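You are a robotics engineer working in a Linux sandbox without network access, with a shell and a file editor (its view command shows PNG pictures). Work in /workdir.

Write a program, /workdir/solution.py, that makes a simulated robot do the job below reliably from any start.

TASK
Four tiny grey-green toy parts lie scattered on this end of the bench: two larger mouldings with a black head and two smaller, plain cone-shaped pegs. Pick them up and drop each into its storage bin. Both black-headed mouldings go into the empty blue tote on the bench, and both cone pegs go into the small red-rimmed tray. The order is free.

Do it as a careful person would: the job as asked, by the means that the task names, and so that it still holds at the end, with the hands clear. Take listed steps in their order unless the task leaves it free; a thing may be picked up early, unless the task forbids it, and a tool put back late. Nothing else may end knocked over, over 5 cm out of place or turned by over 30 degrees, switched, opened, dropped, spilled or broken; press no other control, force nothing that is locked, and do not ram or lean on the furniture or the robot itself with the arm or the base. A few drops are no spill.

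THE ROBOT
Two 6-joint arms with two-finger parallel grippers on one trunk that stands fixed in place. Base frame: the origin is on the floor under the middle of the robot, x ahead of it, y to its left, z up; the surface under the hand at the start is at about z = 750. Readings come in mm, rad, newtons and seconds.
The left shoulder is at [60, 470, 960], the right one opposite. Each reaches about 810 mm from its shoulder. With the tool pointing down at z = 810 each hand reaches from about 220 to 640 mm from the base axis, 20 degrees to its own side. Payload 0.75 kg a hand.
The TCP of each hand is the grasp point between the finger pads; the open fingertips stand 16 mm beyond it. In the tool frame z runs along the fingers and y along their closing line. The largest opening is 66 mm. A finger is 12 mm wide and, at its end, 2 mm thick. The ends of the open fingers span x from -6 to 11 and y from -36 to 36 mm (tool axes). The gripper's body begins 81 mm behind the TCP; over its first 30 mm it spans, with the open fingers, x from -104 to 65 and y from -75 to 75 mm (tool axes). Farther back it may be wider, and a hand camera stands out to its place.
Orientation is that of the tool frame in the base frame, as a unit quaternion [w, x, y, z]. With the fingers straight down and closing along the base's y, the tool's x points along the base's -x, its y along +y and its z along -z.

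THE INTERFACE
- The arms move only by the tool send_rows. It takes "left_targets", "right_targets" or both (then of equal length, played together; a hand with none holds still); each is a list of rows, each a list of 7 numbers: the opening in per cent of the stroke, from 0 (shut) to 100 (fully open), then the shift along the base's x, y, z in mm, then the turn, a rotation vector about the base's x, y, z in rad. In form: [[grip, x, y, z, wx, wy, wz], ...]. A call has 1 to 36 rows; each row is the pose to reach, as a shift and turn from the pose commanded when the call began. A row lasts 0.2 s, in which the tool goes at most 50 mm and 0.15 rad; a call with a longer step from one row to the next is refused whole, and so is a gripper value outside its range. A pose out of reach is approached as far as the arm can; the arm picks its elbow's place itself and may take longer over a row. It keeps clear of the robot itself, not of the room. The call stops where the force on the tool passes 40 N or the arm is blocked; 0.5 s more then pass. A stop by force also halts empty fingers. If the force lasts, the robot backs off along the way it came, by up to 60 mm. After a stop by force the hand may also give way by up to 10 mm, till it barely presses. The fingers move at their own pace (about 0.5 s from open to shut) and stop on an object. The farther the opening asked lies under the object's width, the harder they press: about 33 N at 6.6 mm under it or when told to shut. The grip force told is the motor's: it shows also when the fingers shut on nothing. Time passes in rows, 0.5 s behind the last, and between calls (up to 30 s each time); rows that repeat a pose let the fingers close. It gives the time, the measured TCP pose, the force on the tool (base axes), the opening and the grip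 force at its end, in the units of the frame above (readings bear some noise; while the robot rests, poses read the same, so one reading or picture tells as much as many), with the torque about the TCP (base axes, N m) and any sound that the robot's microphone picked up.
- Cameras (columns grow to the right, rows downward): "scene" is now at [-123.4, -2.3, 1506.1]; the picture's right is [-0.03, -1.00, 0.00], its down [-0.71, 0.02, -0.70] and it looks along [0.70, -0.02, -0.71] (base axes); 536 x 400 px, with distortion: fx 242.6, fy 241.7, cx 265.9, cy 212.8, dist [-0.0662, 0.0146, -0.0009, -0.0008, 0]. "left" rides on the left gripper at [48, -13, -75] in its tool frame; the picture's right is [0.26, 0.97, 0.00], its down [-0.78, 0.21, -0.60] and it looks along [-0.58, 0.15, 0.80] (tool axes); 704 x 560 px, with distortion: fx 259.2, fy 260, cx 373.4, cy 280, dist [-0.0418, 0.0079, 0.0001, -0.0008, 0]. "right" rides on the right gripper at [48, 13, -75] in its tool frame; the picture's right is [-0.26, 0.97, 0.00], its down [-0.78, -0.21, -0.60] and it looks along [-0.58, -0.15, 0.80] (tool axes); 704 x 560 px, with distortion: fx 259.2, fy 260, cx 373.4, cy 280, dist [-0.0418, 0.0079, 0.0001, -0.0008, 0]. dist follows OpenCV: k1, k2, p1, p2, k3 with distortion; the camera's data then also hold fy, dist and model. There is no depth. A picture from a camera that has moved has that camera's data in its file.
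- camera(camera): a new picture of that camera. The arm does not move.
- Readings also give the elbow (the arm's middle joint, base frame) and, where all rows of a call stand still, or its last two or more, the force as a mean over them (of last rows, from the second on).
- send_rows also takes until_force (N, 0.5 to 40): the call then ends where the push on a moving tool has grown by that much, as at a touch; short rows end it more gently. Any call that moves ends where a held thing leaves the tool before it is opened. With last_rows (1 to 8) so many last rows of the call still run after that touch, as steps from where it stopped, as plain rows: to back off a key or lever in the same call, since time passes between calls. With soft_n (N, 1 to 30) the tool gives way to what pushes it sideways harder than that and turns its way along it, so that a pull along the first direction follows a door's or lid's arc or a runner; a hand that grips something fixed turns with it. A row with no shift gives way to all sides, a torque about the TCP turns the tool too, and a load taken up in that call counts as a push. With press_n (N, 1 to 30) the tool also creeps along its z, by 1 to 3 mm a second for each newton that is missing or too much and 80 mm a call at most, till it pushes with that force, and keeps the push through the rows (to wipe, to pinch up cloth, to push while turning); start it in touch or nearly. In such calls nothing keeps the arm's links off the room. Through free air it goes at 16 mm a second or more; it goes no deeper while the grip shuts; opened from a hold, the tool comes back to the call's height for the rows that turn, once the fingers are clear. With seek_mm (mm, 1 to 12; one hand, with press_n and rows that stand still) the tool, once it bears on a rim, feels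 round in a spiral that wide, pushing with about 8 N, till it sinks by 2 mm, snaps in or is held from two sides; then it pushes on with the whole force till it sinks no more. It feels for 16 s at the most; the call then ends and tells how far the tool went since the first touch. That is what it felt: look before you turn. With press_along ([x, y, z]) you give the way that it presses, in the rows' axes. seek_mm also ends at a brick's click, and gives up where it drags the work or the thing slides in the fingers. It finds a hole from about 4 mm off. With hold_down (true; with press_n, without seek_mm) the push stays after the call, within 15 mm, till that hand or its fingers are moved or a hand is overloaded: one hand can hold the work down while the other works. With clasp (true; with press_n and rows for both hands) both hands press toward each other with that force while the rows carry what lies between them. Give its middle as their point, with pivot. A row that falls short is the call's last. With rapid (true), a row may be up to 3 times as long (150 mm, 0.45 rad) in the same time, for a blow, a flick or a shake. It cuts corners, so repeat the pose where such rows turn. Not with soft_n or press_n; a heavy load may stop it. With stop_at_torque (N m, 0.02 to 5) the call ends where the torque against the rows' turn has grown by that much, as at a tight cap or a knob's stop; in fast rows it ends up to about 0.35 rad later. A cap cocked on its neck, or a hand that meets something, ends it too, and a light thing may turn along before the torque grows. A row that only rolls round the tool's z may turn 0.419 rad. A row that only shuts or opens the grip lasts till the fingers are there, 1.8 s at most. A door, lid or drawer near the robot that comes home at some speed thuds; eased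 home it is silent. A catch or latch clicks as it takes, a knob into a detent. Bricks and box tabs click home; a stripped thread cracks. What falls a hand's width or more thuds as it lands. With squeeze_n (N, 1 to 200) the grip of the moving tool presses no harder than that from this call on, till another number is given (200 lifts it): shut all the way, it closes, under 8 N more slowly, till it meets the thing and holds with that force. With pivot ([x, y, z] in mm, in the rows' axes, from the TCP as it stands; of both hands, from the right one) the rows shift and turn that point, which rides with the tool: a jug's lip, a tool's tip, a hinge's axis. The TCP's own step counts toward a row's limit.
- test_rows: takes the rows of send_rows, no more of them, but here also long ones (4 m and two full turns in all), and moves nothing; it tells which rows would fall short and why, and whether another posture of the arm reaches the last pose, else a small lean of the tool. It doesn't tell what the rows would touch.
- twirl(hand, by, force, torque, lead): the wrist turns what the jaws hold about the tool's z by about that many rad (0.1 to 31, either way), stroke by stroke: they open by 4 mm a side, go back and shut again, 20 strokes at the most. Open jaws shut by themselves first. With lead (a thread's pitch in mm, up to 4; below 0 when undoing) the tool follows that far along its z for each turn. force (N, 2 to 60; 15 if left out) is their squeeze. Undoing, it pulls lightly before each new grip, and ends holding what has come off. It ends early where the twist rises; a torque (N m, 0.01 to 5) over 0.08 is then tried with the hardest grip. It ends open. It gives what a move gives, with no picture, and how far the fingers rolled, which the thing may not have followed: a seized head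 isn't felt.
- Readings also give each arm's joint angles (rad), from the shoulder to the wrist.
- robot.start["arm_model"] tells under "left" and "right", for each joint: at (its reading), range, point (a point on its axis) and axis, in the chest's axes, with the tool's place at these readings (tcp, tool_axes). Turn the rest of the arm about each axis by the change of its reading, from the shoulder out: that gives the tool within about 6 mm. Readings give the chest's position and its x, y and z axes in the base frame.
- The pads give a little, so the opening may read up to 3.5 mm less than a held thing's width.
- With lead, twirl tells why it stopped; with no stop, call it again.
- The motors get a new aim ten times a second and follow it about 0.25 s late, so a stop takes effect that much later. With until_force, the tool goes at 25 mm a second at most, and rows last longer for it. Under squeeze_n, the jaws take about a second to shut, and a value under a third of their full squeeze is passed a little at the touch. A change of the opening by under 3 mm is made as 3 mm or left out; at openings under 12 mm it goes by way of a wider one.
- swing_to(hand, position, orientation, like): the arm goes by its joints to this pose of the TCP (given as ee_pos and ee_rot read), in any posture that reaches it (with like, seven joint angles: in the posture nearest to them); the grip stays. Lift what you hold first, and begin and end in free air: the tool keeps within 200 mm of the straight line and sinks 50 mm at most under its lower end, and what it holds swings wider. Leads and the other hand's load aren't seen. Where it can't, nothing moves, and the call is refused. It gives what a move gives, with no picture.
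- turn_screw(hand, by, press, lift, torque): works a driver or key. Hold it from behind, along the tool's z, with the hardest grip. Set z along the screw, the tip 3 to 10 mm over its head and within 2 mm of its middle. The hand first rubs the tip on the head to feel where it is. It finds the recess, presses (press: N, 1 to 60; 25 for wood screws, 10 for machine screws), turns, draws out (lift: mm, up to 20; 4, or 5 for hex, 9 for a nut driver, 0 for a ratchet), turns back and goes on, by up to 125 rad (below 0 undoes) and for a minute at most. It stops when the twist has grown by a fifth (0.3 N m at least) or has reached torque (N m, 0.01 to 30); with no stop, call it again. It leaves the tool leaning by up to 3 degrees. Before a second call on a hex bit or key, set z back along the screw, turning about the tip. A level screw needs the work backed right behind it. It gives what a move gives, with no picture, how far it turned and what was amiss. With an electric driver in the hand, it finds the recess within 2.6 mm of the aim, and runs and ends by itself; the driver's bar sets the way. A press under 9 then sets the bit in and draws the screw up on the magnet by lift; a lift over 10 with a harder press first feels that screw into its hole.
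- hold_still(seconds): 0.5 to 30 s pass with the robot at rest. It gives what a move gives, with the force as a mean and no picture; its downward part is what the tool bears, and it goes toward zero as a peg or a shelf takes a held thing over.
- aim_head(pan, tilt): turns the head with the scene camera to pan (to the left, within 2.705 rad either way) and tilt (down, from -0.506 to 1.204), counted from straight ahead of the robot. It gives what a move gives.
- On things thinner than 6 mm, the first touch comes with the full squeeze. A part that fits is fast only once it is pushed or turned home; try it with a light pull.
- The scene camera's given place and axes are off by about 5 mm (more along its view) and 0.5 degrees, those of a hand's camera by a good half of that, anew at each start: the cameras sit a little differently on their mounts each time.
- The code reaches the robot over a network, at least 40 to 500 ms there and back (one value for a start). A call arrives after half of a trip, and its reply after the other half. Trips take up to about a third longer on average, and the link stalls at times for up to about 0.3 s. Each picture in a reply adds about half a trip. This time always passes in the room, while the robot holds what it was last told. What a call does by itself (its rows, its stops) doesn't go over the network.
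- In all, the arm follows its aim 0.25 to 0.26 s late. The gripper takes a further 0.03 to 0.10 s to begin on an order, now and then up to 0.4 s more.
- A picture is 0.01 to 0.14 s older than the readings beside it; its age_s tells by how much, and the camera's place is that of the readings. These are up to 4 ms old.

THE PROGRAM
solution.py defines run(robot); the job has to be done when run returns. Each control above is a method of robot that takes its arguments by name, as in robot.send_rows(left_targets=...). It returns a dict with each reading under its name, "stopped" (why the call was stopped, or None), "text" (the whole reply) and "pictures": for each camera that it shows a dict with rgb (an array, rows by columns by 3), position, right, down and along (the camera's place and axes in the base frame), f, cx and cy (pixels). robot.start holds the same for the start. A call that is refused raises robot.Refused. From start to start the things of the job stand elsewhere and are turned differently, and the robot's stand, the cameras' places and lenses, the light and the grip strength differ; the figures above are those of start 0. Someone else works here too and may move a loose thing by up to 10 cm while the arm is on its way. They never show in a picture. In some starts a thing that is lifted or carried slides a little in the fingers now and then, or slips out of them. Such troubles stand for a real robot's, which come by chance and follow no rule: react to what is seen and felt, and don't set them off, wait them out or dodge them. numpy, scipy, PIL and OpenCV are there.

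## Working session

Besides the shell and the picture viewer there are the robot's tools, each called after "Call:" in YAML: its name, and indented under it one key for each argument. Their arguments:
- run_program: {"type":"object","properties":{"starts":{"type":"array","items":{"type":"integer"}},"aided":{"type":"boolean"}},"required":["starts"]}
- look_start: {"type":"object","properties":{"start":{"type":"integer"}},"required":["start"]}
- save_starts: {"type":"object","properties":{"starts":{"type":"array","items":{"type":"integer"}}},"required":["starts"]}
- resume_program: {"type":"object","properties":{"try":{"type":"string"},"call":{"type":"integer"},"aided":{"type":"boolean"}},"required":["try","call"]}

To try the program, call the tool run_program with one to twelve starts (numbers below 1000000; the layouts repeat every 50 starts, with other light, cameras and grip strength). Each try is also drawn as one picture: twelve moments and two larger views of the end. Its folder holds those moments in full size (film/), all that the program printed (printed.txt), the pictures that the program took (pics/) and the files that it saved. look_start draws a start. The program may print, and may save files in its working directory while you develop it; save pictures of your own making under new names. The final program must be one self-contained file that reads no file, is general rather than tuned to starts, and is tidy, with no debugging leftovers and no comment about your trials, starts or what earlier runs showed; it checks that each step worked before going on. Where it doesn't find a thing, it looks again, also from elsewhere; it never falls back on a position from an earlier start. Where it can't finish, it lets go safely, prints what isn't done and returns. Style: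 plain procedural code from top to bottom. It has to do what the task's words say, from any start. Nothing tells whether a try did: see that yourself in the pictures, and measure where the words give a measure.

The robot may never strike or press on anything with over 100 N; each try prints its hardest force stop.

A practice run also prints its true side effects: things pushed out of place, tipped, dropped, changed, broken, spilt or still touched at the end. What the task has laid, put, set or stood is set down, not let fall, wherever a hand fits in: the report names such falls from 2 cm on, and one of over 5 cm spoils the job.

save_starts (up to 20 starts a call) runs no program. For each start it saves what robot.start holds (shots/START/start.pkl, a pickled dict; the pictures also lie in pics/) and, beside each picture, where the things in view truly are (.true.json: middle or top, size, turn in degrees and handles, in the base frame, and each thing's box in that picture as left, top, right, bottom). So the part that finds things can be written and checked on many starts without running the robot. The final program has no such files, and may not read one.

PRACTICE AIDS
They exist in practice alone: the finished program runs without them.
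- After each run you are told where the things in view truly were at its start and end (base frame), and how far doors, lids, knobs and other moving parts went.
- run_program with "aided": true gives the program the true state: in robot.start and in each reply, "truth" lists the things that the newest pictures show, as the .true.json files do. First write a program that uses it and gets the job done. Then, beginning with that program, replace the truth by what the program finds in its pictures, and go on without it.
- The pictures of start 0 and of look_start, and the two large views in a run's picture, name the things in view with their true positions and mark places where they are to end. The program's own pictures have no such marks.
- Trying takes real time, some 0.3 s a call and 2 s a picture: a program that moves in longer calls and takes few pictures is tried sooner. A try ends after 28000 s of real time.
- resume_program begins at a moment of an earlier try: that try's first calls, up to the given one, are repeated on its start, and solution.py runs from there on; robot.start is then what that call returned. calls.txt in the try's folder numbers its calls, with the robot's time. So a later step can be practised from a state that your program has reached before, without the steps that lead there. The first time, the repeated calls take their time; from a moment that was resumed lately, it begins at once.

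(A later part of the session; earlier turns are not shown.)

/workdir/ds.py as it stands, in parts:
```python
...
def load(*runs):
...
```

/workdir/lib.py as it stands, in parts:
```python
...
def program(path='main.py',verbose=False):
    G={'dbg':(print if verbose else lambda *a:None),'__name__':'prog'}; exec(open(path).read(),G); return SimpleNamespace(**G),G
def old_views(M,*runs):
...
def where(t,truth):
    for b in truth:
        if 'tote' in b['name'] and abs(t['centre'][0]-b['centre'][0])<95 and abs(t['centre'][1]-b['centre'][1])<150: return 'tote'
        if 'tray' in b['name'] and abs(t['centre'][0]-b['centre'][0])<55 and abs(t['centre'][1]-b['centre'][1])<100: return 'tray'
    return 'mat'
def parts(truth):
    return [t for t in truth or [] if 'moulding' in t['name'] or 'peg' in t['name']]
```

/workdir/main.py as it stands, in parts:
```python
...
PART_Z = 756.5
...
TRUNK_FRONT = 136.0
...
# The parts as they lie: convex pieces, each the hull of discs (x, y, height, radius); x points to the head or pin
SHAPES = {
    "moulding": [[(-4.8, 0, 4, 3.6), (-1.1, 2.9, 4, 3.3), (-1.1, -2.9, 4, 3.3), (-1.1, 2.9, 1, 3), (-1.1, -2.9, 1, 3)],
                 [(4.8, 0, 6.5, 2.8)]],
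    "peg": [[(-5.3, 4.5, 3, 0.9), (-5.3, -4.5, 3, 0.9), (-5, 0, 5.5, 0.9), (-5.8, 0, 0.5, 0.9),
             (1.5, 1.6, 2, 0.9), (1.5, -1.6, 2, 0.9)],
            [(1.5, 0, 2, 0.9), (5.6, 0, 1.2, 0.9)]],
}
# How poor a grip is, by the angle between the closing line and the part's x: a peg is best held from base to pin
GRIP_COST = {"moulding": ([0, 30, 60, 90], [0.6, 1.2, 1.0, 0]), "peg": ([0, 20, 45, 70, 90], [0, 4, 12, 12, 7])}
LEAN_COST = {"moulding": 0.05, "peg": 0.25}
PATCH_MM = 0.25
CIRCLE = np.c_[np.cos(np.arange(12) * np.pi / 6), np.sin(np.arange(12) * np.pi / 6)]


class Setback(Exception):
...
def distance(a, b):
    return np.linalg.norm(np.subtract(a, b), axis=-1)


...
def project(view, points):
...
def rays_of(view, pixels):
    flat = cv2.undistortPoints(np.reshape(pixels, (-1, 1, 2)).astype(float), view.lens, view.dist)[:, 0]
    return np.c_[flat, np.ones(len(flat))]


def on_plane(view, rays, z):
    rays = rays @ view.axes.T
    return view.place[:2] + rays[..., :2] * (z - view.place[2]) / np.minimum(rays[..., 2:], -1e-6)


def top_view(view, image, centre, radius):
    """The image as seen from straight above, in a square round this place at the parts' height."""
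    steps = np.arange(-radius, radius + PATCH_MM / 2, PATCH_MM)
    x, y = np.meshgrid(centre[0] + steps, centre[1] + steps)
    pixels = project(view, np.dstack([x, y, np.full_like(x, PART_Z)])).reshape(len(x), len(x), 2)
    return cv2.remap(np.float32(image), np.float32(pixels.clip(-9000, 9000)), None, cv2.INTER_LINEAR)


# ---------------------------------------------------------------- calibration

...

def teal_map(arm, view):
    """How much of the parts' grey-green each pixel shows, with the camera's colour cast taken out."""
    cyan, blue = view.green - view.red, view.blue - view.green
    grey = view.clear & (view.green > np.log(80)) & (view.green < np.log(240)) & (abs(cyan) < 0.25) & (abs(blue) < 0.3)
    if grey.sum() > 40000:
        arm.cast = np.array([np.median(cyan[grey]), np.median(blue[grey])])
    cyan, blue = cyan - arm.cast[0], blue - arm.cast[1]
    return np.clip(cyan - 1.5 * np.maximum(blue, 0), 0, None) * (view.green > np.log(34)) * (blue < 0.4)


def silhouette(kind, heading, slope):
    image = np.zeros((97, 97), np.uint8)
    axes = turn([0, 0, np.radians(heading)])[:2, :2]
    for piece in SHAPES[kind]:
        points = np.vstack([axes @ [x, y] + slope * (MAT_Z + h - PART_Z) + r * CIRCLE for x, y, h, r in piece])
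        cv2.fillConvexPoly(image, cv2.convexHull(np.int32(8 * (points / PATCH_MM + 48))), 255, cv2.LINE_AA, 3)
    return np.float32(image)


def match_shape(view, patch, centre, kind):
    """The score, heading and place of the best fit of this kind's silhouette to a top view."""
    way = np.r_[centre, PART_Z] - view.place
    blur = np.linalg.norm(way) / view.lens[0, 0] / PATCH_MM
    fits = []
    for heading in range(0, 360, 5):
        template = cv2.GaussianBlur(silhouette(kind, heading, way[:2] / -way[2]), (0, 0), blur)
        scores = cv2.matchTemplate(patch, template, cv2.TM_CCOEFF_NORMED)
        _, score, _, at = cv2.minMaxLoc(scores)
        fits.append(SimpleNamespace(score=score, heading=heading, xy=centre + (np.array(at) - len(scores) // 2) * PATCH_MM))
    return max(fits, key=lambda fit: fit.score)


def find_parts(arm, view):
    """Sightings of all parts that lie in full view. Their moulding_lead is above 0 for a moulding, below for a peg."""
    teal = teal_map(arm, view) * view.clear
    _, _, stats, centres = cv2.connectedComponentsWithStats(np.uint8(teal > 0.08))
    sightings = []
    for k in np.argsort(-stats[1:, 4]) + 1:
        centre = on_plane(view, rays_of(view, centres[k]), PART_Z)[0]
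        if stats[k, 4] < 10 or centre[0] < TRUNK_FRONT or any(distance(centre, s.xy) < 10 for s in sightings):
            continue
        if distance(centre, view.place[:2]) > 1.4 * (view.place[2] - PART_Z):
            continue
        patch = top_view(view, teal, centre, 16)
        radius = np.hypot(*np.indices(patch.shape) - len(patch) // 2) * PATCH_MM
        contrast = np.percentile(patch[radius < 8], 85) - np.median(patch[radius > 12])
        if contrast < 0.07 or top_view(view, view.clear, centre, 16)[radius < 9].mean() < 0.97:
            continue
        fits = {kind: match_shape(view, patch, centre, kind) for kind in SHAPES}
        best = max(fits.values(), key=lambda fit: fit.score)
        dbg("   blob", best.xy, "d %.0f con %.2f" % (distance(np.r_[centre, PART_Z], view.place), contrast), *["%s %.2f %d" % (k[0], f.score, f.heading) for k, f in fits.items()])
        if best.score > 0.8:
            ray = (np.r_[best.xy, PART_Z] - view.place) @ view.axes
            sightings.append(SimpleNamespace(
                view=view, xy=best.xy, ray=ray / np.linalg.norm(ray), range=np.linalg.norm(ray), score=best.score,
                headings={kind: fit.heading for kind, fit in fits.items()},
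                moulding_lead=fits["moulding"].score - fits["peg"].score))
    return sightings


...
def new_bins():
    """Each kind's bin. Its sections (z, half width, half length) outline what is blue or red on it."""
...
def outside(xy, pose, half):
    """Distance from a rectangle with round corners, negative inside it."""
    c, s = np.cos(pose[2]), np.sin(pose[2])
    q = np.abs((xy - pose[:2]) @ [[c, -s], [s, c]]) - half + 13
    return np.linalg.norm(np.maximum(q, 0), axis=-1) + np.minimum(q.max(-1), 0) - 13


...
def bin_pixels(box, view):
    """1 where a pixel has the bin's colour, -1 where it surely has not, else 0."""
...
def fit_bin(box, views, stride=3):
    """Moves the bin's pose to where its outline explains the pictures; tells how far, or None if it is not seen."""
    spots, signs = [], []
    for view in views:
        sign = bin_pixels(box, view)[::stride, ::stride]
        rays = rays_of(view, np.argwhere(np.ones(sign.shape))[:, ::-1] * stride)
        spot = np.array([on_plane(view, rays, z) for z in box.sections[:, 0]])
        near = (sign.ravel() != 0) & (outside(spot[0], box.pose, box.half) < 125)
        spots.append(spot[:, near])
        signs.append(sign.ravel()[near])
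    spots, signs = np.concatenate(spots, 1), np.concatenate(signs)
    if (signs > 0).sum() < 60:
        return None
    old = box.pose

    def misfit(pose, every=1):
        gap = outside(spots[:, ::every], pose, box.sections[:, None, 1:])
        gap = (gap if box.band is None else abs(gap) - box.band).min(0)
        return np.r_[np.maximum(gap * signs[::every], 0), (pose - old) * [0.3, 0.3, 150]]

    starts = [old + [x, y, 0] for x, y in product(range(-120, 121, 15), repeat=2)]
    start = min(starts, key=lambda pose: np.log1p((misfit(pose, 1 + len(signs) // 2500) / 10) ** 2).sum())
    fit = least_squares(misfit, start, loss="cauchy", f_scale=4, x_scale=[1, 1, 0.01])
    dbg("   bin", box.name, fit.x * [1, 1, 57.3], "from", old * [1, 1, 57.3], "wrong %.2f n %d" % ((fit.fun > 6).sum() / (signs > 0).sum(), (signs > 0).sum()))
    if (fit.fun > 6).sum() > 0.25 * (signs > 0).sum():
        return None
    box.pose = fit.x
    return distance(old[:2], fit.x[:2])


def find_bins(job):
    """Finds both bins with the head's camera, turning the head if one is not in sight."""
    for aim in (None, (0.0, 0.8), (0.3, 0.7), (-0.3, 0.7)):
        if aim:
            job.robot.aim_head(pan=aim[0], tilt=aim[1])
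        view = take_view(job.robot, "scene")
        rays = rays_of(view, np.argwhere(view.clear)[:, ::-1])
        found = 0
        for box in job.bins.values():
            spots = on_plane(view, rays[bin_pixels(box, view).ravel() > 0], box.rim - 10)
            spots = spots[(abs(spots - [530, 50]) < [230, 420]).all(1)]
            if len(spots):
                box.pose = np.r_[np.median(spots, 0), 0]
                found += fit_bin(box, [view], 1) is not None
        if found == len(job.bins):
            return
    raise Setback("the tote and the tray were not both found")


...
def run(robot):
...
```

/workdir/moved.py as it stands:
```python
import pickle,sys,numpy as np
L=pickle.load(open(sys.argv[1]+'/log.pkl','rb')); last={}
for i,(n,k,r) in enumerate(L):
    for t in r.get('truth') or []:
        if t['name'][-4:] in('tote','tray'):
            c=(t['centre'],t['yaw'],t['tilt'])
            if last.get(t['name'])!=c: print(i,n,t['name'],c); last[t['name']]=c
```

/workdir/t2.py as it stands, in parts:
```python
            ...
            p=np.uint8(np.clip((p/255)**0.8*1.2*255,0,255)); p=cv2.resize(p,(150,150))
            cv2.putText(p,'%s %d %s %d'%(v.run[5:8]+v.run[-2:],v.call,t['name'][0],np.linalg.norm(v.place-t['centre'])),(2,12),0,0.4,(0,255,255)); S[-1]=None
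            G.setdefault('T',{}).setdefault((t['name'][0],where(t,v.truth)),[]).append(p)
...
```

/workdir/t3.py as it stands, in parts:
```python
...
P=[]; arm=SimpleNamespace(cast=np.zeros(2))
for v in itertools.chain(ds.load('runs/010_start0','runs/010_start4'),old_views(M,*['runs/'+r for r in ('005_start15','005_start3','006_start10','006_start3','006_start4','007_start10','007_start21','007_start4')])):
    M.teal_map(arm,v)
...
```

```bash
cd /workdir && python3 - <<'EOF'
import re
s=open('main.py').read()
a=s.index('SHAPES = {'); b=s.index('# How poor a grip is')
s=s[:a]+'''SHAPES = {
    "moulding": [[(x, y, height, r) for x, y, r in ((-4.8, 0, 3.7), (-0.9, 2.8, 3.3), (-0.9, -2.8, 3.3))
                  for height in (0.4, 4.4)],
                 [(4.9, 0, 3.6, 2.8), (4.9, 0, 6.5, 2.8)]],
    "peg": [[(-5.8, 4.6, 2.6, 0.9), (-5.8, -4.6, 2.6, 0.9), (-5.5, 0, 6, 0.9), (-6.2, 0, 0.6, 0.9),
             (1.7, 1.5, 1.9, 0.9), (1.7, -1.5, 1.9, 0.9)],
            [(1.7, 0, 1.9, 0.9), (5.6, 0, 1.6, 0.9)]],
}
'''+s[b:]
s=s.replace('''PATCH_MM = 0.25
''','''PATCH_MM = 0.25
PATCH_GRID = np.dstack(np.meshgrid(*[np.arange(-64, 65) * PATCH_MM] * 2))
PATCH_RADIUS = np.linalg.norm(PATCH_GRID, axis=-1)
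''')
a=s.index('def top_view('); b=s.index('# ---------------------------------------------------------------- calibration')
s=s[:a]+'''def top_views(view, images, centre):
    """The images as seen from straight above, in a square round this place at the parts' height."""
    pixels = project(view, np.dstack([centre + PATCH_GRID, np.full_like(PATCH_RADIUS, PART_Z)]))
    pixels = np.float32(pixels.reshape(PATCH_GRID.shape).clip(-9000, 9000))
    return [cv2.remap(np.float32(image), pixels, None, cv2.INTER_LINEAR) for image in images]


'''+s[b:]
a=s.index('def teal_map('); b=s.index('def silhouette(')
s=s[:a]+'''def tints(arm, view):
    """How far each pixel leans to cyan and to blue, with the camera's colour cast taken out."""
    cyan, blue = view.green - view.red, view.blue - view.green
    grey = view.clear & (view.green > np.log(80)) & (view.green < np.log(240)) & (abs(cyan) < 0.25) & (abs(blue) < 0.3)
    if grey.sum() > 40000:
        arm.cast = np.array([np.median(cyan[grey]), np.median(blue[grey])])
    return cyan - arm.cast[0], blue - arm.cast[1]


def part_patch(view, cyan, blue, centre):
    """A top view that is 0 on grey or blue ground and about 0.2 on a part; None if the place is partly hidden."""
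    cyan, blue, clear = top_views(view, (cyan, blue, view.clear), centre)
    if clear[PATCH_RADIUS < 9].mean() < 0.97:
        return None
    ground = (PATCH_RADIUS > 11) & (clear > 0.5)
    more_cyan, more_blue = cyan - np.median(cyan[ground]), blue - np.median(blue[ground])
    patch = -more_blue / 4 if np.median(blue[ground]) > 0.35 else more_cyan - np.maximum(more_blue, 0)
    return np.float32(patch.clip(0, 0.22) * (clear > 0.5))


'''+s[b:]
s=s.replace("blur = np.linalg.norm(way) / view.lens[0, 0] / PATCH_MM","blur = 1.3 * np.linalg.norm(way) / view.lens[0, 0] / PATCH_MM")
a=s.index('    teal = teal_map(arm, view) * view.clear'); b=s.index('        fits = {kind: match_shape')
s=s[:a]+'''    cyan, blue = tints(arm, view)
    teal = (cyan - np.maximum(blue, 0) > 0.08) & (blue < 0.4) & (view.green > np.log(34)) & view.clear
    _, _, stats, centres = cv2.connectedComponentsWithStats(np.uint8(teal))
    sightings = []
    for k in np.argsort(-stats[1:, 4])[:40] + 1:
        centre = on_plane(view, rays_of(view, centres[k]), PART_Z)[0]
        if stats[k, 4] < 10 or centre[0] < TRUNK_FRONT or any(distance(centre, s.xy) < 10 for s in sightings):
            continue
        if distance(centre, view.place[:2]) > 1.4 * (view.place[2] - PART_Z):
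            continue
        patch = part_patch(view, cyan, blue, centre)
        if patch is None or np.percentile(patch[PATCH_RADIUS < 8], 85) < 0.07:
            continue
'''+s[b:]
s=s.replace('''"d %.0f con %.2f" % (distance(np.r_[centre, PART_Z], view.place), contrast)''','''"d %.0f" % distance(np.r_[centre, PART_Z], view.place)''')
open('main.py','w').write(s)
EOF
cat > t6.py <<'EOF'
from lib import *
import itertools,sys,time
cv2.setNumThreads(1)
M,G=program()
src=open('main.py').read().replace('best.score > 0.8:','best.score > 0.6:'); G={'dbg':lambda *a:None}; exec(src,G); M=SimpleNamespace(**G)
out=[]; miss=[]; arm=SimpleNamespace(cast=np.zeros(2))
it=ds.load('runs/010_start0','runs/010_start4') if sys.argv[1]=='a' else old_views(M,*['runs/'+r for r in ('005_start15','005_start3','006_start10','006_start3','006_start4','007_start10','007_start21','007_start4')])
for v in it:
    S=M.find_parts(arm,v); ps=parts(v.truth)
    for s in S:
        d=[np.linalg.norm(s.xy-t['centre'][:2]) for t in ps]; t=ps[np.argmin(d)] if d and min(d)<30 else None
        near=min([np.linalg.norm(np.subtract(u['centre'],t['centre'])) for u in ps if u is not t]+[99]) if t else 99
        out.append(SimpleNamespace(run=v.run,call=v.call,xy=s.xy,score=s.score,lead=s.moulding_lead,range=s.range,headings=s.headings,t=t,where=where(t,v.truth) if t else None,near=near,z=v.place[2]))
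    for t in ps:
        px=M.project(v,t['centre'])[0]
        if t['centre'][2]<765 and 40<px[0]<660 and 40<px[1]<520 and v.clear[int(px[1]),int(px[0])] and np.linalg.norm(v.place[:2]-t['centre'][:2])<1.25*(v.place[2]-756):
            sc=max([s.score for s in S if np.linalg.norm(s.xy-t['centre'][:2])<30]+[0])
            miss.append((v.run,v.call,t['name'][0],where(t,v.truth),int(np.linalg.norm(v.place-t['centre'])),round(sc,2),v.width))
pickle.dump((out,miss),open('s_%s.pkl'%sys.argv[1],'wb'))
EOF
time (python3 t6.py a & python3 t6.py b; wait)
cat > t7.py <<'EOF'
import pickle,numpy as np
O=[];Mi=[]
for k in 'ab':
    o,m=pickle.load(open('s_%s.pkl'%k,'rb')); O+=o; Mi+=m
np.set_printoptions(precision=3,suppress=True)
for kind in 'bc':
  for w in ('mat','tote','tray'):
    for lo,hi in ((0,135),(135,220),(220,300),(300,600)):
        L=[o for o in O if o.t and o.t['name'][0]==kind and o.where==w and lo<=o.range<hi and o.near>20 and o.t['centre'][2]<765 and o.t['tilt']<120]
        if L: print(kind,w,lo,len(L),'score',np.percentile([o.score for o in L],[0,3,10,50]),'lead',np.percentile([o.lead for o in L],[0,3,50,97,100]))
print('standing',[(round(o.score,2),round(o.lead,2),int(o.range)) for o in O if o.t and o.t['tilt']>120 and o.t['centre'][2]<765])
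print('merged',[(round(o.score,2),round(o.lead,2),int(o.range)) for o in O if o.t and o.near<=20][::3])
print('false',[(o.run[5:],o.call,o.xy.round().tolist(),round(o.score,2),round(o.lead,2),int(o.range)) for o in O if not o.t and o.score>0.75])
print('held',[(o.run[5:],o.call,round(o.score,2)) for o in O if o.t and o.t['centre'][2]>=765])
print('missed mat',[m for m in Mi if m[3]=='mat' and m[5]<0.88])
EOF
python3 t7.py
```

```text
b mat 0 67 score [0.93  0.936 0.942 0.979] lead [0.039 0.053 0.146 0.206 0.213]
b mat 135 135 score [0.954 0.959 0.968 0.982] lead [0.079 0.085 0.147 0.184 0.195]
b mat 220 44 score [0.937 0.947 0.957 0.98 ] lead [0.039 0.04  0.112 0.183 0.193]
b mat 300 28 score [0.961 0.964 0.966 0.979] lead [0.064 0.074 0.089 0.118 0.123]
b tote 0 44 score [0.916 0.956 0.967 0.981] lead [0.063 0.136 0.164 0.188 0.195]
b tote 135 75 score [0.93  0.985 0.989 0.992] lead [0.072 0.107 0.134 0.161 0.171]
b tote 220 28 score [0.982 0.983 0.984 0.99 ] lead [0.033 0.035 0.063 0.09  0.099]
b tote 300 57 score [0.904 0.961 0.975 0.991] lead [-0.149  0.014  0.063  0.089  0.095]
c mat 0 198 score [0.831 0.896 0.942 0.982] lead [-0.213 -0.2   -0.17  -0.076 -0.036]
c mat 135 274 score [0.897 0.929 0.95  0.985] lead [-0.188 -0.173 -0.126 -0.077 -0.054]
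c mat 220 40 score [0.936 0.944 0.967 0.988] lead [-0.164 -0.138 -0.097 -0.063 -0.063]
c mat 300 13 score [0.937 0.949 0.972 0.99 ] lead [-0.124 -0.122 -0.069 -0.063 -0.063]
c tray 0 13 score [0.955 0.957 0.962 0.979] lead [-0.211 -0.208 -0.186 -0.128 -0.127]
c tray 135 34 score [0.973 0.973 0.978 0.985] lead [-0.179 -0.177 -0.135 -0.099 -0.084]
c tray 220 28 score [0.947 0.955 0.96  0.974] lead [-0.146 -0.145 -0.113 -0.068 -0.061]
c tray 300 63 score [0.953 0.956 0.968 0.983] lead [-0.135 -0.115 -0.079 -0.023 -0.014]
standing [(0.83, -0.16, 168), (0.84, -0.17, 162), (0.86, -0.18, 126), (0.86, -0.17, 105), (0.83, -0.17, 168), (0.86, -0.18, 164), (0.89, -0.19, 127), (0.88, -0.19, 104), (0.86, -0.18, 164), (0.87, -0.16, 170), (0.9, -0.18, 120), (0.9, -0.16, 104)]
merged [(0.77, 0.09, 196), (0.91, 0.14, 314), (0.94, 0.12, 373), (0.79, 0.1, 283), (0.9, 0.1, 314), (0.77, 0.1, 184), (0.9, 0.14, 300)]
false [('010_start0', 557, [158.0, -47.0], 0.8, 0.05, 187)]
held []
missed mat [('runs/010_start0', 5, 'b', 'mat', 334, 0, 66.0), ('runs/010_start0', 9, 'c', 'mat', 217, 0, 66.0), ('runs/010_start0', 30, 'c', 'mat', 177, 0, 27.1), ('runs/010_start0', 270, 'b', 'mat', 334, 0, 65.5), ('runs/010_start0', 481, 'b', 'mat', 301, 0, 66.0), ('runs/010_start4', 28, 'c', 'mat', 206, 0, 26.9), ('runs/005_start15', 28, 'c', 'mat', 110, 0, 17.3), ('runs/005_start15', 41, 'c', 'mat', 126, 0, 36.0), ('runs/005_start3', 28, 'c', 'mat', 109, 0, 18.9), ('runs/006_start10', 7, 'c', 'mat', 209, 0, 65.9), ('runs/006_start10', 47, 'b', 'mat', 262, 0, 30.4), ('runs/006_start10', 105, 'c', 'mat', 178, 0, 32.5), ('runs/006_start10', 125, 'c', 'mat', 192, 0, 31.9), ('runs/006_start10', 131, 'c', 'mat', 128, 0, 31.9), ('runs/006_start10', 219, 'b', 'mat', 103, 0, 30.4), ('runs/006_start10', 236, 'b', 'mat',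 163, 0, 32.5), ('runs/006_start10', 253, 'b', 'mat', 199, 0, 30.6), ('runs/006_start10', 270, 'b', 'mat', 177, 0, 32.9), ('runs/006_start3', 68, 'c', 'mat', 173, 0, 32.7), ('runs/006_start3', 149, 'c', 'mat', 165, 0.83, 30.4), ('runs/006_start3', 151, 'c', 'mat', 159, 0.84, 30.4), ('runs/006_start3', 153, 'c', 'mat', 123, 0.86, 30.4), ('runs/006_start3', 155, 'c', 'mat', 100, 0.86, 30.4), ('runs/006_start3', 170, 'c', 'mat', 165, 0.83, 32.9), ('runs/006_start3', 172, 'c', 'mat', 161, 0.86, 32.9), ('runs/006_start3', 190, 'c', 'mat', 161, 0.86, 30.1), ('runs/006_start3', 192, 'c', 'mat', 166, 0.87, 30.1), ('runs/006_start4', 125, 'c', 'mat', 216, 0, 32.0), ('runs/006_start4', 142, 'c', 'mat', 924, 0, 32.0), ('runs/006_start4', 174, 'b', 'mat', 174, 0, 32.0), ('runs/006_start4', 174, 'c', 'mat', 923, 0, 32.0), ('runs/006_start4', 176, 'b', 'mat', 174, 0, 32.0), ('runs/006_start4', 176, 'c', 'mat', 923, 0, 32.0), ('runs/006_start4', 232, 'b', 'mat', 179, 0, 30.4), ('runs/007_start10', 7, 'c', 'mat', 210, 0, 65.9), ('runs/007_start10', 37, 'c', 'mat', 140, 0, 26.0), ('runs/007_start10', 45, 'c', 'mat', 97, 0, 26.0), ('runs/007_start10', 45, 'c', 'mat', 132, 0, 26.0), ('runs/007_start10', 47, 'c', 'mat', 132, 0, 0.0), ('runs/007_start10', 59, 'c', 'mat', 104, 0, 26.0), ('runs/007_start10', 69, 'c', 'mat', 98, 0, 9.5), ('runs/007_start10', 143, 'c', 'mat', 96, 0, 26.0), ('runs/007_start10', 145, 'c', 'mat', 95, 0, 13.1), ('runs/007_start10', 185, 'c', 'mat', 105, 0, 26.0), ('runs/007_start10', 195, 'c', 'mat', 93, 0, 13.1), ('runs/007_start10', 218, 'c', 'mat', 104, 0, 25.8), ('runs/007_start10', 226, 'c', 'mat', 181, 0, 26.0), ('runs/007_start10', 232, 'c', 'mat', 141, 0, 26.0), ('runs/007_start10', 240, 'c', 'mat', 97, 0, 26.0), ('runs/007_start21', 7, 'c', 'mat', 216, 0, 65.9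), ('runs/007_start21', 110, 'c', 'mat', 109, 0, 25.6), ('runs/007_start21', 149, 'b', 'mat', 199, 0, 4.8), ('runs/007_start21', 275, 'c', 'mat', 198, 0, 25.6), ('runs/007_start21', 281, 'c', 'mat', 112, 0.86, 25.6), ('runs/007_start21', 289, 'c', 'mat', 103, 0.83, 25.3), ('runs/007_start4', 46, 'c', 'mat', 97, 0, 25.7), ('runs/007_start4', 73, 'c', 'mat', 92, 0, 13.3), ('runs/007_start4', 96, 'c', 'mat', 98, 0, 26.5), ('runs/007_start4', 102, 'c', 'mat', 139, 0, 0.0), ('runs/007_start4', 142, 'c', 'mat', 95, 0, 25.7), ('runs/007_start4', 153, 'c', 'mat', 173, 0, 25.7), ('runs/007_start4', 184, 'c', 'mat', 103, 0, 26.5), ('runs/007_start4', 192, 'c', 'mat', 94, 0, 26.5), ('runs/007_start4', 206, 'c', 'mat', 104, 0, 26.1), ('runs/007_start4', 214, 'c', 'mat', 97, 0, 26.1), ('runs/007_start4', 222, 'c', 'mat', 176, 0, 26.1)]
real	1m37.488s
user	2m57.867s
sys	0m0.619s
```

```bash
cd /workdir && cat > t8.py <<'EOF'
from lib import *
import itertools
M,G=program()
Mi=[]
for k in 'ab': Mi+=pickle.load(open('s_%s.pkl'%k,'rb'))[1]
want={(m[0],m[1]):m for m in Mi if m[3]=='mat' and m[5]<0.84 and m[6]>20 and m[4]<400}
T=[]
for v in itertools.chain(ds.load('runs/010_start0','runs/010_start4'),old_views(M,*['runs/'+r for r in ('005_start15','005_start3','006_start10','006_start3','006_start4','007_start10','007_start21','007_start4')])):
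    m=want.get((v.run,v.call))
    if not m: continue
    for t in parts(v.truth):
        if t['name'][0]==m[2] and int(np.linalg.norm(v.place-t['centre']))==m[4]:
            px=M.project(v,t['centre'])[0].astype(int)
            im=v.rgb[...,::-1].copy(); im=np.uint8((im/255)**0.7*255); im[cv2.morphologyEx(np.uint8(v.clear),cv2.MORPH_GRADIENT,np.ones((2,2)))>0]=(0,0,255)
            im=cv2.copyMakeBorder(im,75,75,75,75,0)[px[1]:px[1]+150,px[0]:px[0]+150].copy()
            cv2.putText(im,'%s %d %s %d'%(v.run[5:8]+v.run[-2:],v.call,m[2],m[4]),(2,12),0,0.4,(0,255,255)); T.append(im)
while len(T)%10: T.append(T[0]*0)
cv2.imwrite('v.png',np.vstack([np.hstack(T[i:i+10]) for i in range(0,len(T),10)]))
EOF
python3 t8.py
```

```text
(no output)
```

View /workdir/v.png

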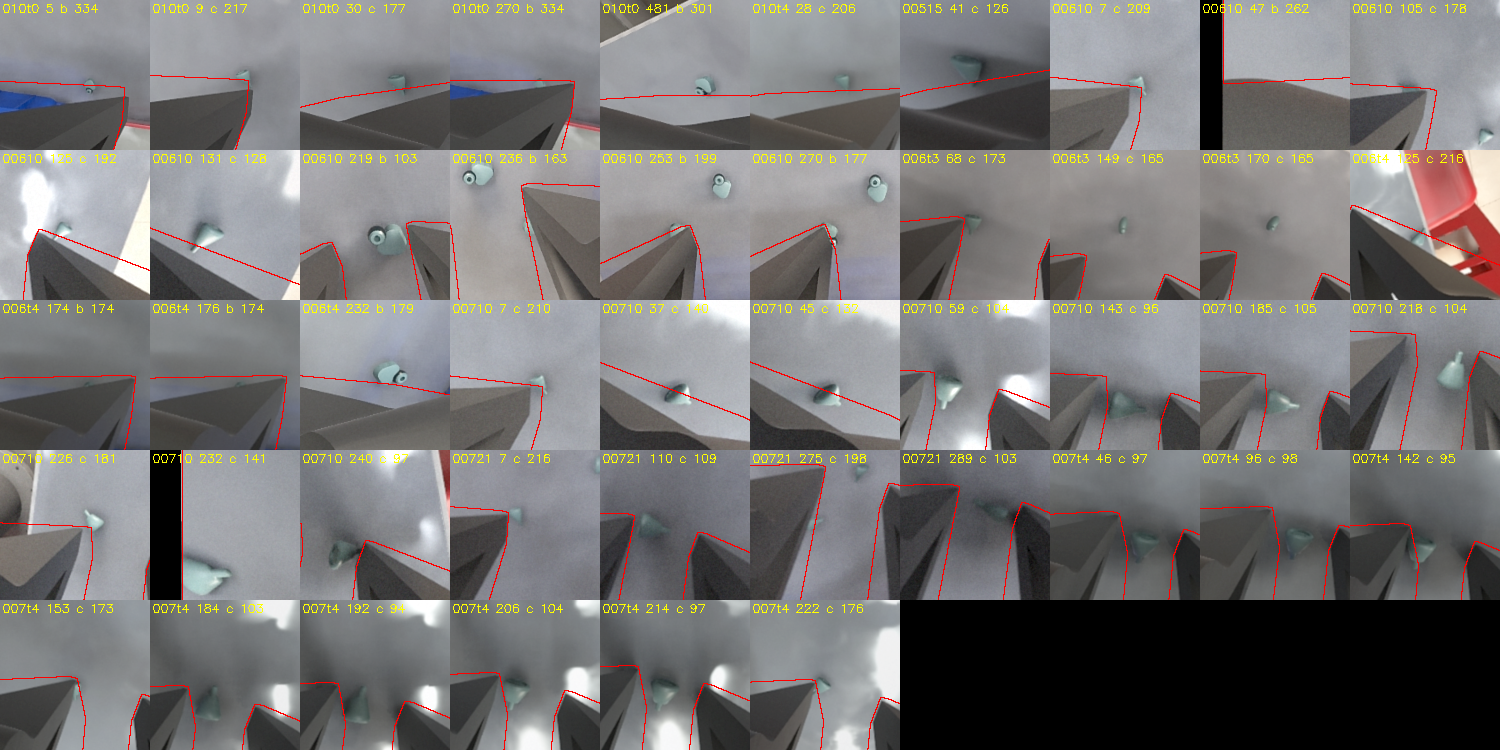

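```bash
cd /workdir && sed -i 's/if clear\[PATCH_RADIUS < 9\].mean() < 0.97:/if clear[PATCH_RADIUS < 8].mean() < 0.9:/' main.py && python3 moved.py runs/010_start0 | head -20; python3 moved.py runs/010_start4 | head; grep -h "bin tote" runs/010_start0/trace.txt | awk '{gsub(/[\[\]]/," "); if (($4-$8)^2+($5-$9)^2>15^2) print}' | head -40; grep -h "bin tote" runs/010_start4/trace.txt | head -30
```

```text
0 start empty blue tote ([526.0, -79.0, 786.0], -90.0, 1)
0 start small red tray ([501.0, 213.0, 763.0], -90.0, 2)
303 send_rows small red tray ([503.0, 211.0, 763.0], -90.0, 2)
305 send_rows small red tray ([504.0, 211.0, 763.0], -90.0, 2)
310 send_rows small red tray ([515.0, 209.0, 763.0], -90.0, 2)
311 send_rows small red tray ([513.0, 211.0, 763.0], -90.0, 2)
411 send_rows empty blue tote ([526.0, -78.0, 786.0], -90.0, 1)
412 send_rows empty blue tote ([527.0, -78.0, 786.0], -90.0, 1)
416 send_rows empty blue tote ([531.0, -77.0, 786.0], -89.0, 1)
417 send_rows empty blue tote ([530.0, -78.0, 786.0], -89.0, 1)
521 send_rows small red tray ([514.0, 210.0, 763.0], -90.0, 2)
522 send_rows small red tray ([515.0, 210.0, 763.0], -90.0, 2)
527 send_rows small red tray ([516.0, 209.0, 761.0], -90.0, 0)
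528 send_rows small red tray ([515.0, 210.0, 761.0], -90.0, 0)
706 send_rows small red tray ([516.0, 210.0, 761.0], -90.0, 0)
711 send_rows small red tray ([516.0, 214.0, 761.0], -90.0, 0)
712 send_rows small red tray ([515.0, 215.0, 761.0], -90.0, 0)
915 send_rows empty blue tote ([531.0, -76.0, 786.0], -89.0, 1)
916 send_rows empty blue tote ([530.0, -77.0, 786.0], -89.0, 1)
925 send_rows empty blue tote ([529.0, -78.0, 786.0], -89.0, 1)
0 start empty blue tote ([576.0, -79.0, 786.0], -90.0, 1)
0 start small red tray ([551.0, 212.0, 763.0], -90.0, 2)
  3    bin tote  523.6 -82.3  -0.2  from  499.4 -80.2   0.   wrong 0.00 n 3476
 11    bin tote  536.6 -66.2   1.5  from  523.6 -82.3  -0.2  wrong 0.00 n 5186
 21    bin tote  531.8 -80.5   0.5  from  536.6 -66.2   1.5  wrong 0.00 n 10623
214    bin tote  528.7 -79.9   1.8  from  547.9 -73.    1.8  wrong 0.00 n 6777
249    bin tote  480.2 -81.9   1.5  from  531.7 -76.4   0.   wrong 0.00 n 15132
253    bin tote  526.9 -79.7   1.2  from  480.2 -81.9   1.5  wrong 0.00 n 8832
278    bin tote  535.1 -67.5   1.7  from  527.9 -80.7   1.6  wrong 0.00 n 4918
289    bin tote  523.1 -81.2   0.1  from  535.1 -67.5   1.7  wrong 0.00 n 10588
357    bin tote  525.4 -60.4  -8.1  from  539.5 -66.4   1.9  wrong 0.00 n 1124
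397    bin tote  525.1 -78.9  -1.1  from  526.1 -60.4  -2.4  wrong 0.00 n 13211
439    bin tote  545.  -78.8   1.2  from  527.9 -79.   -1.   wrong 0.00 n 2677
466    bin tote  549.1 -63.    1.1  from  544.4 -78.8   0.7  wrong 0.00 n 1074
495    bin tote  524.9 -81.    1.2  from  536.7 -63.8   3.   wrong 0.01 n 10356
504    bin tote  543.8 -70.    1.6  from  524.8 -72.8   1.3  wrong 0.00 n 2397
548    bin tote  529.7 -52.   -9.5  from  546.9 -61.5   1.6  wrong 0.01 n 1155
582    bin tote  525.5 -85.7  -1.   from  518.5 -42.7  -8.5  wrong 0.00 n 5164
619    bin tote  526.6 -94.5  -2.3  from  530.1 -77.7   0.9  wrong 0.00 n 16061
674    bin tote  537.3 -62.5   2.7  from  525.9 -95.2  -3.2  wrong 0.01 n 5842
685    bin tote  522.8 -80.1   1.6  from  537.3 -62.5   2.7  wrong 0.02 n 10088
690    bin tote  533.6 -61.6   1.7  from  522.8 -80.1   1.6  wrong 0.00 n 4757
731    bin tote  527.2 -90.8  -5.1  from  533.7 -64.1   1.7  wrong 0.00 n 15794
778    bin tote  539.9 -64.   -1.6  from  525.9 -94.   -4.6  wrong 0.02 n 773
840    bin tote  521.8 -79.5   1.7  from  540.1 -62.8   3.1  wrong 0.02 n 10400
845    bin tote  537.8 -62.4   1.8  from  521.8 -79.5   1.7  wrong 0.00 n 4355
854    bin tote  527.6 -86.6  -4.7  from  537.8 -62.4   1.8  wrong 0.00 n 16753
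903    bin tote  523.3 -72.5   4.3  from  527.  -91.4  -3.3  wrong 0.01 n 13624
952    bin tote  543.7 -59.2   2.5  from  537.  -73.5   2.9  wrong 0.01 n 1352
1008    bin tote  523.2 -81.9   0.9  from  539.5 -63.7   2.3  wrong 0.01 n 10349
1014    bin tote  534.  -61.1   2.1  from  523.2 -81.9   0.9  wrong 0.00 n 4135
1022    bin tote  527.3 -81.5   1.4  from  534.  -61.1   2.1  wrong 0.00 n 1514
1061    bin tote  525.4 -97.2  -4.   from  528.9 -80.    0.   wrong 0.01 n 16641
1117    bin tote  540.3 -63.    2.5  from  525.3 -97.7  -3.4  wrong 0.01 n 4996
1128    bin tote  522.3 -82.8   1.   from  540.3 -63.    2.5  wrong 0.01 n 10569
1133    bin tote  534.  -61.4   1.2  from  522.3 -82.8   1.   wrong 0.00 n 4432
1142    bin tote  525.9 -89.9  -4.5  from  534.  -61.4   1.2  wrong 0.00 n 15389
1242    bin tote  552.9 -58.6   3.9  from  528.7 -78.8   1.5  wrong 0.00 n 1926
1306    bin tote  526.2 -79.3   2.4  from  546.4 -61.9   3.4  wrong 0.01 n 10403
  3    bin tote [575.1 -71.6   0.5] from [551.4 -73.4   0. ] wrong 0.00 n 5632
 11    bin tote [581.6 -70.4   0.4] from [575.1 -71.6   0.5] wrong 0.00 n 5245
 22    bin tote [582.4 -78.3   0.1] from [581.6 -70.4   0.4] wrong 0.00 n 8877
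 51    bin tote [582.4 -70.1   0.2] from [582.4 -78.3   0.1] wrong 0.00 n 4732
 87    bin tote [583.2 -67.9   0.2] from [582.4 -70.1   0.2] wrong 0.00 n 4492
101    bin tote [584.2 -78.5   0.1] from [583.2 -67.9   0.2] wrong 0.00 n 3210
125    bin tote [588.4 -74.9  -2.7] from [584.2 -78.5   0.1] wrong 0.00 n 14382
137    bin tote [585.1 -76.    0.2] from [588.4 -74.9  -2.7] wrong 0.00 n 1203
161    bin tote [605.3 -75.6   1.4] from [585.1 -76.    0.2] wrong 0.00 n 17313
164    bin tote [617.  -76.5   1. ] from [605.3 -75.6   1.4] wrong 0.00 n 15915
167    bin tote [582.6 -76.5   0.7] from [617.  -76.5   1. ] wrong 0.00 n 15203
171    bin tote [597.5 -75.3   1.7] from [582.6 -76.5   0.7] wrong 0.00 n 18152
186    bin tote [584.5 -67.1   1.4] from [597.5 -75.3   1.7] wrong 0.00 n 5294
198    bin tote [579.9 -76.7  -0.1] from [584.5 -67.1   1.4] wrong 0.00 n 8654
209    bin tote [583.6 -66.8   1.5] from [579.9 -76.7  -0.1] wrong 0.00 n 4722
221    bin tote [576.9 -75.8  -0.1] from [583.6 -66.8   1.5] wrong 0.00 n 8603
232    bin tote [584.  -66.9   1.3] from [576.9 -75.8  -0.1] wrong 0.00 n 4676
244    bin tote [576.6 -75.9  -0.2] from [584.  -66.9   1.3] wrong 0.01 n 8657
255    bin tote [585.  -66.3   1.5] from [576.6 -75.9  -0.2] wrong 0.00 n 4944
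267    bin tote [576.  -76.   -0.1] from [585.  -66.3   1.5] wrong 0.01 n 8711
273    bin tote [580.4 -60.1  -0.2] from [576.  -76.   -0.1] wrong 0.00 n 694
285    bin tote [584.7 -66.4   1. ] from [580.4 -60.1  -0.2] wrong 0.00 n 4585
297    bin tote [574.9 -76.4  -0.3] from [584.7 -66.4   1. ] wrong 0.01 n 8660
305    bin tote [583.5 -59.9   0.2] from [574.9 -76.4  -0.3] wrong 0.00 n 827
317    bin tote [584.6 -65.1   1.5] from [583.5 -59.9   0.2] wrong 0.00 n 4855
329    bin tote [574.  -76.5  -0.2] from [584.6 -65.1   1.5] wrong 0.01 n 8750
335    bin tote [581.4 -60.3   0.2] from [574.  -76.5  -0.2] wrong 0.00 n 425
347    bin tote [584.7 -65.2   2. ] from [581.4 -60.3   0.2] wrong 0.00 n 5076
359    bin tote [573.6 -80.8  -0. ] from [584.7 -65.2   2. ] wrong 0.03 n 8779
```

```bash
cd /workdir && cat > t9.py <<'EOF'
from lib import *
import sys
M,G=program()
T=[]
want=[('010_start0',249),('010_start0',357),('010_start0',619),('010_start4',164),('010_start0',63),('010_start4',171)]
for v in ds.load('runs/010_start0','runs/010_start4'):
    if (v.run[5:],v.call) in want:
        B=M.new_bins(); im=np.uint8((v.rgb[...,::-1]/255)**0.8*255).copy()
        box=B['moulding' if v.call!=63 else 'peg']; s=M.bin_pixels(box,v)
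        yy,xx=np.indices(s.shape); dots=(yy%6==0)&(xx%6==0)
        for val,c in ((1,(0,255,255)),(-1,(0,0,255))):
            im[cv2.dilate(np.uint8(dots&(s==val)),np.ones((2,2)))>0]=c
        for t in v.truth:
            if box.name in t['name']:
                c=np.array(t['centre'][:2]); h=box.half
                pts=np.vstack([np.linspace(c+h*a,c+h*b,30) for a,b in (((1,1),(1,-1)),((1,-1),(-1,-1)),((-1,-1),(-1,1)),((-1,1),(1,1)))])
                P3=np.c_[pts,np.full(len(pts),box.rim)]; ok=((P3-v.place)@v.axes)[:,2]>20
                for p in M.project(v,P3[ok]):
                    if abs(p).max()<2000: cv2.circle(im,tuple(map(int,p)),2,(0,255,0),-1)
        cv2.putText(im,str(v.call),(3,24),0,0.8,(0,255,255),2); T.append(cv2.resize(im,(600,477)))
cv2.imwrite('v.png',np.vstack([np.hstack(T[i:i+3]) for i in range(0,len(T),3)]))
EOF
python3 t9.py
```

```text
(no output)
```

View /workdir/v.png

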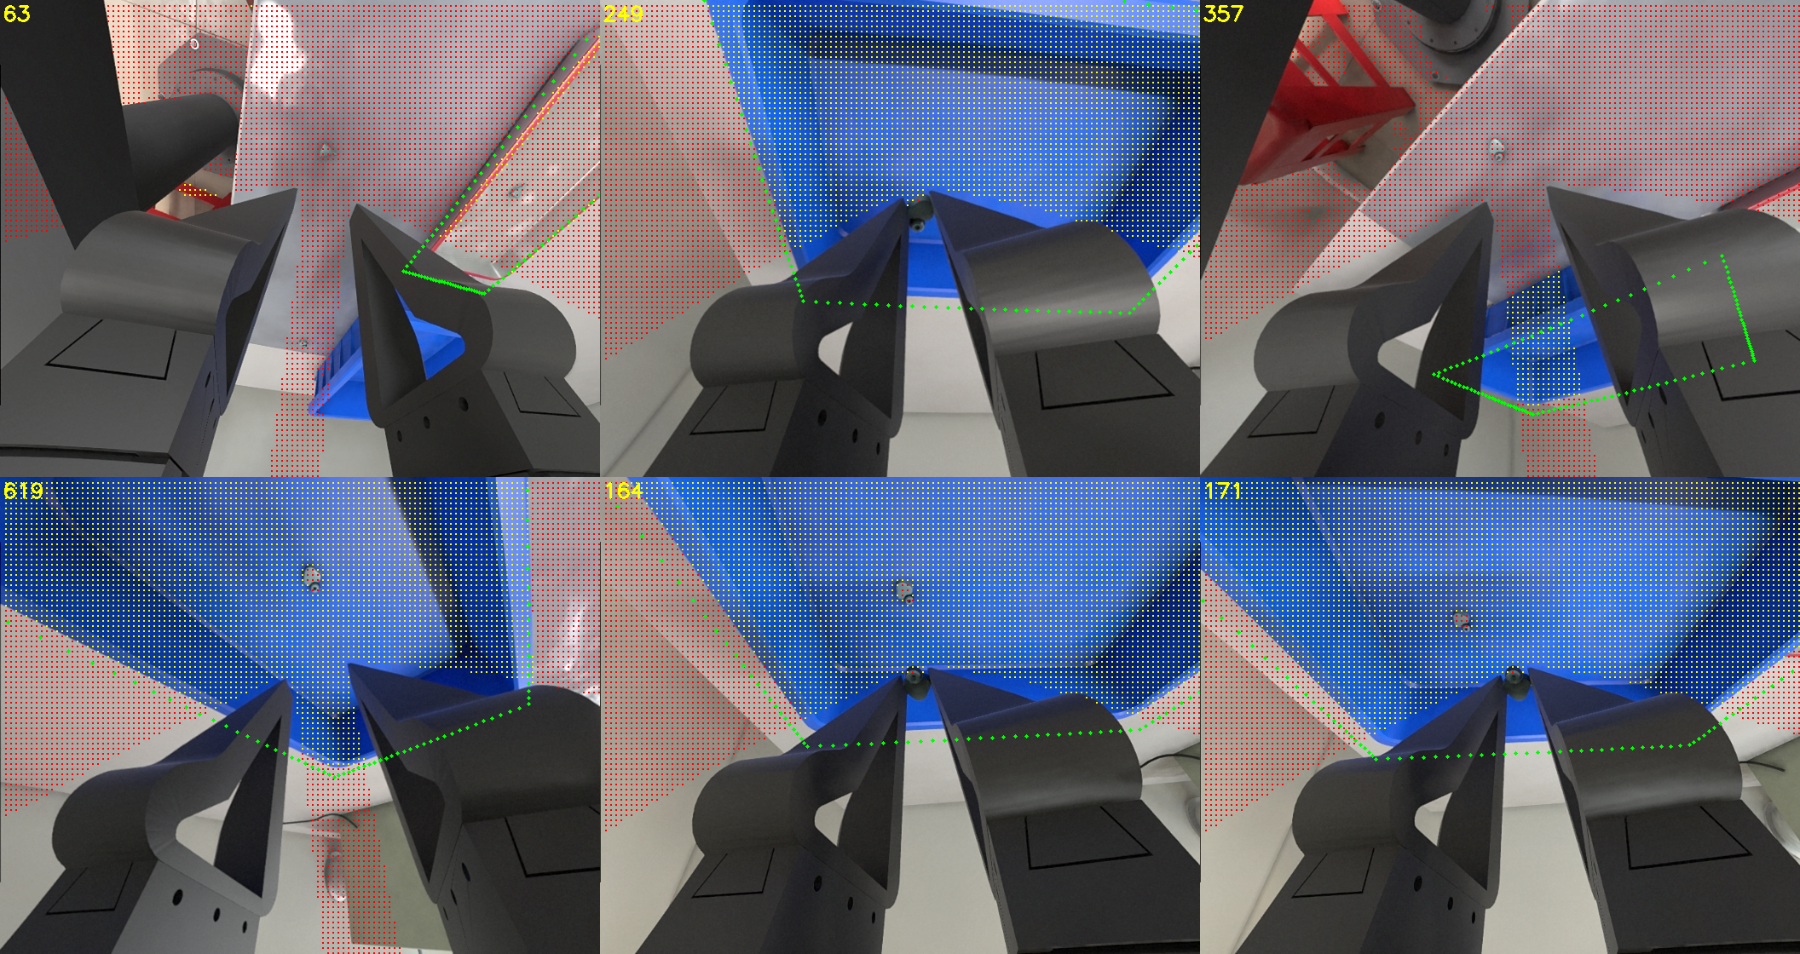

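```bash
cd /workdir && python3 - <<'EOF'
s=open('main.py').read()
a=s.index('    old = box.pose\n'); b=s.index('def find_bins(')
s=s[:a]+'''
    def misses(pose, every=1):
        gap = outside(spots[:, ::every], pose, box.sections[:, None, 1:])
        gap = (gap if box.band is None else abs(gap) - box.band).min(0)
        return np.maximum(gap * signs[::every], 0)

    def refine(start):
        pose = least_squares(lambda pose: np.r_[4 * np.sqrt(np.log1p((misses(pose) / 4) ** 2)),
                                                (pose - start) * [2, 2, 500]], start, x_scale=[1, 1, 0.01], xtol=1e-4).x
        return pose, (misses(pose) > 6).sum() / (signs > 0).sum()

    old = box.pose
    pose, wrong = refine(old)
    if wrong > 0.06:
        every = 1 + len(signs) // 2500
        shift = min(product(range(-120, 121, 12), range(-120, 121, 12), [0]), key=lambda shift: (
            np.log1p((misses(old + shift, every) / 10) ** 2).sum() + 0.1 * np.linalg.norm(shift)))
        pose, wrong = min((pose, wrong), refine(old + shift), key=lambda fit: fit[1])
    dbg("   bin", box.name, pose * [1, 1, 57.3], "from", old * [1, 1, 57.3], "wrong %.2f n %d" % (wrong, (signs > 0).sum()))
    if wrong > 0.2:
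        return None
    box.pose = pose
    return distance(old[:2], pose[:2])


'''+s[b:]
open('main.py','w').write(s)
EOF
cat > t10.py <<'EOF'
from lib import *
import sys,time
cv2.setNumThreads(1)
M,G=program(); rng=np.random.default_rng(0); R=[]
last=[None]
G['dbg']=lambda *a: last.__setitem__(0,a[-1])
for v in ds.load(sys.argv[1]):
    tip=v.tool_place+v.tool_axes@M.TIP
    if tip[2]<805 or (v.call>700): continue
    for kind,box in M.new_bins().items():
        t=[t for t in v.truth if box.name in t['name']]
        if not t: continue
        c=np.array(t[0]['centre'][:2])+((8,12) if v.name=='left' else (2,0))
        res=[]
        for d in (8,90):
            a=rng.uniform(0,6.28); box.pose=np.r_[c+d*np.array([np.cos(a),np.sin(a)]),0]; t0=time.time(); last[0]=None
            r=M.fit_bin(box,[v]); res.append((r is not None,box.pose[:2]-c,np.degrees(box.pose[2]),last[0],time.time()-t0))
        R.append((v.call,v.name,box.name,tip,res))
pickle.dump(R,open('b_%s.pkl'%sys.argv[1][-1],'wb'))
EOF
time (python3 t10.py runs/010_start0 & python3 t10.py runs/010_start4; wait)
cat > t11.py <<'EOF'
import pickle,numpy as np
np.set_printoptions(precision=0,suppress=True)
for k in '04':
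    R=pickle.load(open('b_%s.pkl'%k,'rb'))
    for name in ('tote','tray'):
        for j in (0,1):
            L=[r for r in R if r[2]==name]; ok=[r for r in L if r[4][j][0]]
            print(k,name,['still','moved'][j],len(L),'fitted',len(ok),'err pct',np.percentile([np.linalg.norm(r[4][j][1]) for r in ok],[50,90,100]),'time %.2f'%np.mean([r[4][j][4] for r in L]))
            for r in [r for r in ok if np.linalg.norm(r[4][j][1])>(16,25)[j]][:12]: print('     ',r[0],r[1],r[3],r[4][j][1],'%.0f'%r[4][j][2],r[4][j][3])
EOF
python3 t11.py
```

```text
0 tote still 99 fitted 93 err pct [ 7. 12. 18.] time 0.29
      282 right [334. -67. 954.] [-15.   7.] -0 wrong 0.00 n 2619
      357 right [302.   2. 844.] [-14.  11.] -1 wrong 0.03 n 1124
0 tote moved 99 fitted 93 err pct [17. 53. 89.] time 0.70
      11 left [501. 216. 954.] [51.  7.] 4 wrong 0.01 n 4824
      14 right [337. -72. 955.] [-22. -18.] -1 wrong 0.04 n 2509
      94 left [521. 264. 859.] [23. 12.] 3 wrong 0.00 n 3465
      224 right [ 387. -116.  850.] [-12.  22.] -2 wrong 0.03 n 3215
      227 right [ 386. -114.  822.] [-5. 77.] -3 wrong 0.04 n 2598
      257 right [ 502. -146.  860.] [-52.  -3.] 0 wrong 0.01 n 14661
      264 right [ 503. -148.  856.] [-31.  -2.] 1 wrong 0.01 n 14821
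      270 left [330. 225. 956.] [  5. -48.] 0 wrong 0.00 n 283
      282 right [334. -67. 954.] [-21.  23.] -0 wrong 0.03 n 2619
      284 right [ 366. -115.  889.] [-17.  21.] 2 wrong 0.05 n 3904
      294 left [508. 257. 845.] [75. -2.] 1 wrong 0.05 n 1119
      351 left [317.   0. 848.] [  3. -89.] -0 wrong 0.02 n 964
0 tray still 99 fitted 63 err pct [ 4. 10. 15.] time 0.12
0 tray moved 99 fitted 62 err pct [ 4. 16. 84.] time 0.70
      27 left [313. 264. 845.] [-6. 84.] 0 wrong 0.00 n 81
      63 left [328. 191. 848.] [ 1. 26.] 0 wrong 0.00 n 382
      446 left [308.   7. 818.] [ -5. -43.] 0 wrong 0.00 n 196
      488 right [329. -62. 964.] [-12. -37.] -0 wrong 0.05 n 60
      678 right [333. -66. 965.] [-13. -29.] -0 wrong 0.00 n 72
4 tote still 85 fitted 78 err pct [ 6. 10. 18.] time 0.30
      167 right [ 591. -146.  854.] [-17.   6.] 1 wrong 0.01 n 15203
4 tote moved 85 fitted 78 err pct [14. 40. 79.] time 0.85
      5 left [383. 231. 960.] [-1. 71.] -0 wrong 0.02 n 637
      15 right [378. -76. 955.] [-19. -17.] -0 wrong 0.05 n 2474
      51 left [560. 208. 819.] [-38.   7.] 0 wrong 0.00 n 4732
      58 left [561. 213. 864.] [28. -3.] 2 wrong 0.01 n 4982
      87 left [561. 219. 822.] [ 23. -31.] -1 wrong 0.00 n 3037
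      94 left [561. 226. 861.] [28. 11.] 3 wrong 0.00 n 4399
      164 right [ 579. -145.  845.] [39.  2.] -3 wrong 0.01 n 15915
      167 right [ 591. -146.  854.] [55.  3.] -2 wrong 0.02 n 15203
      186 left [544. 219. 956.] [47.  8.] 3 wrong 0.03 n 4841
      191 right [373. -79. 951.] [-19.  20.] 1 wrong 0.05 n 2438
      202 left [375. 222. 962.] [  6. -64.] 0 wrong 0.00 n 118
      209 left [548. 224. 952.] [29. -9.] -1 wrong 0.03 n 4724
4 tray still 85 fitted 52 err pct [ 4.  8. 25.] time 0.09
      101 right [448. -62. 839.] [ -9. -15.] 0 wrong 0.00 n 111
      104 right [451. -64. 808.] [-18. -17.] -0 wrong 0.00 n 94
4 tray moved 85 fitted 51 err pct [  5.  31. 217.] time 0.55
      28 left [363. 261. 847.] [-5. 83.] 0 wrong 0.00 n 61
      62 left [378. 189. 854.] [-5. 30.] 0 wrong 0.01 n 403
      239 right [ 424. -119.  898.] [-196.  -75.] -0 wrong 0.01 n 186
      241 right [373. -47. 860.] [-55.  -3.] -0 wrong 0.00 n 66
      324 right [ 426. -117.  901.] [-195.  -94.] 0 wrong 0.00 n 223
      329 right [ 492. -136.  950.] [ -1. -75.] 1 wrong 0.00 n 62
      359 right [ 493. -138.  952.] [ -3. -31.] 0 wrong 0.00 n 66
real	3m3.575s
user	5m54.228s
sys	0m0.955s
```

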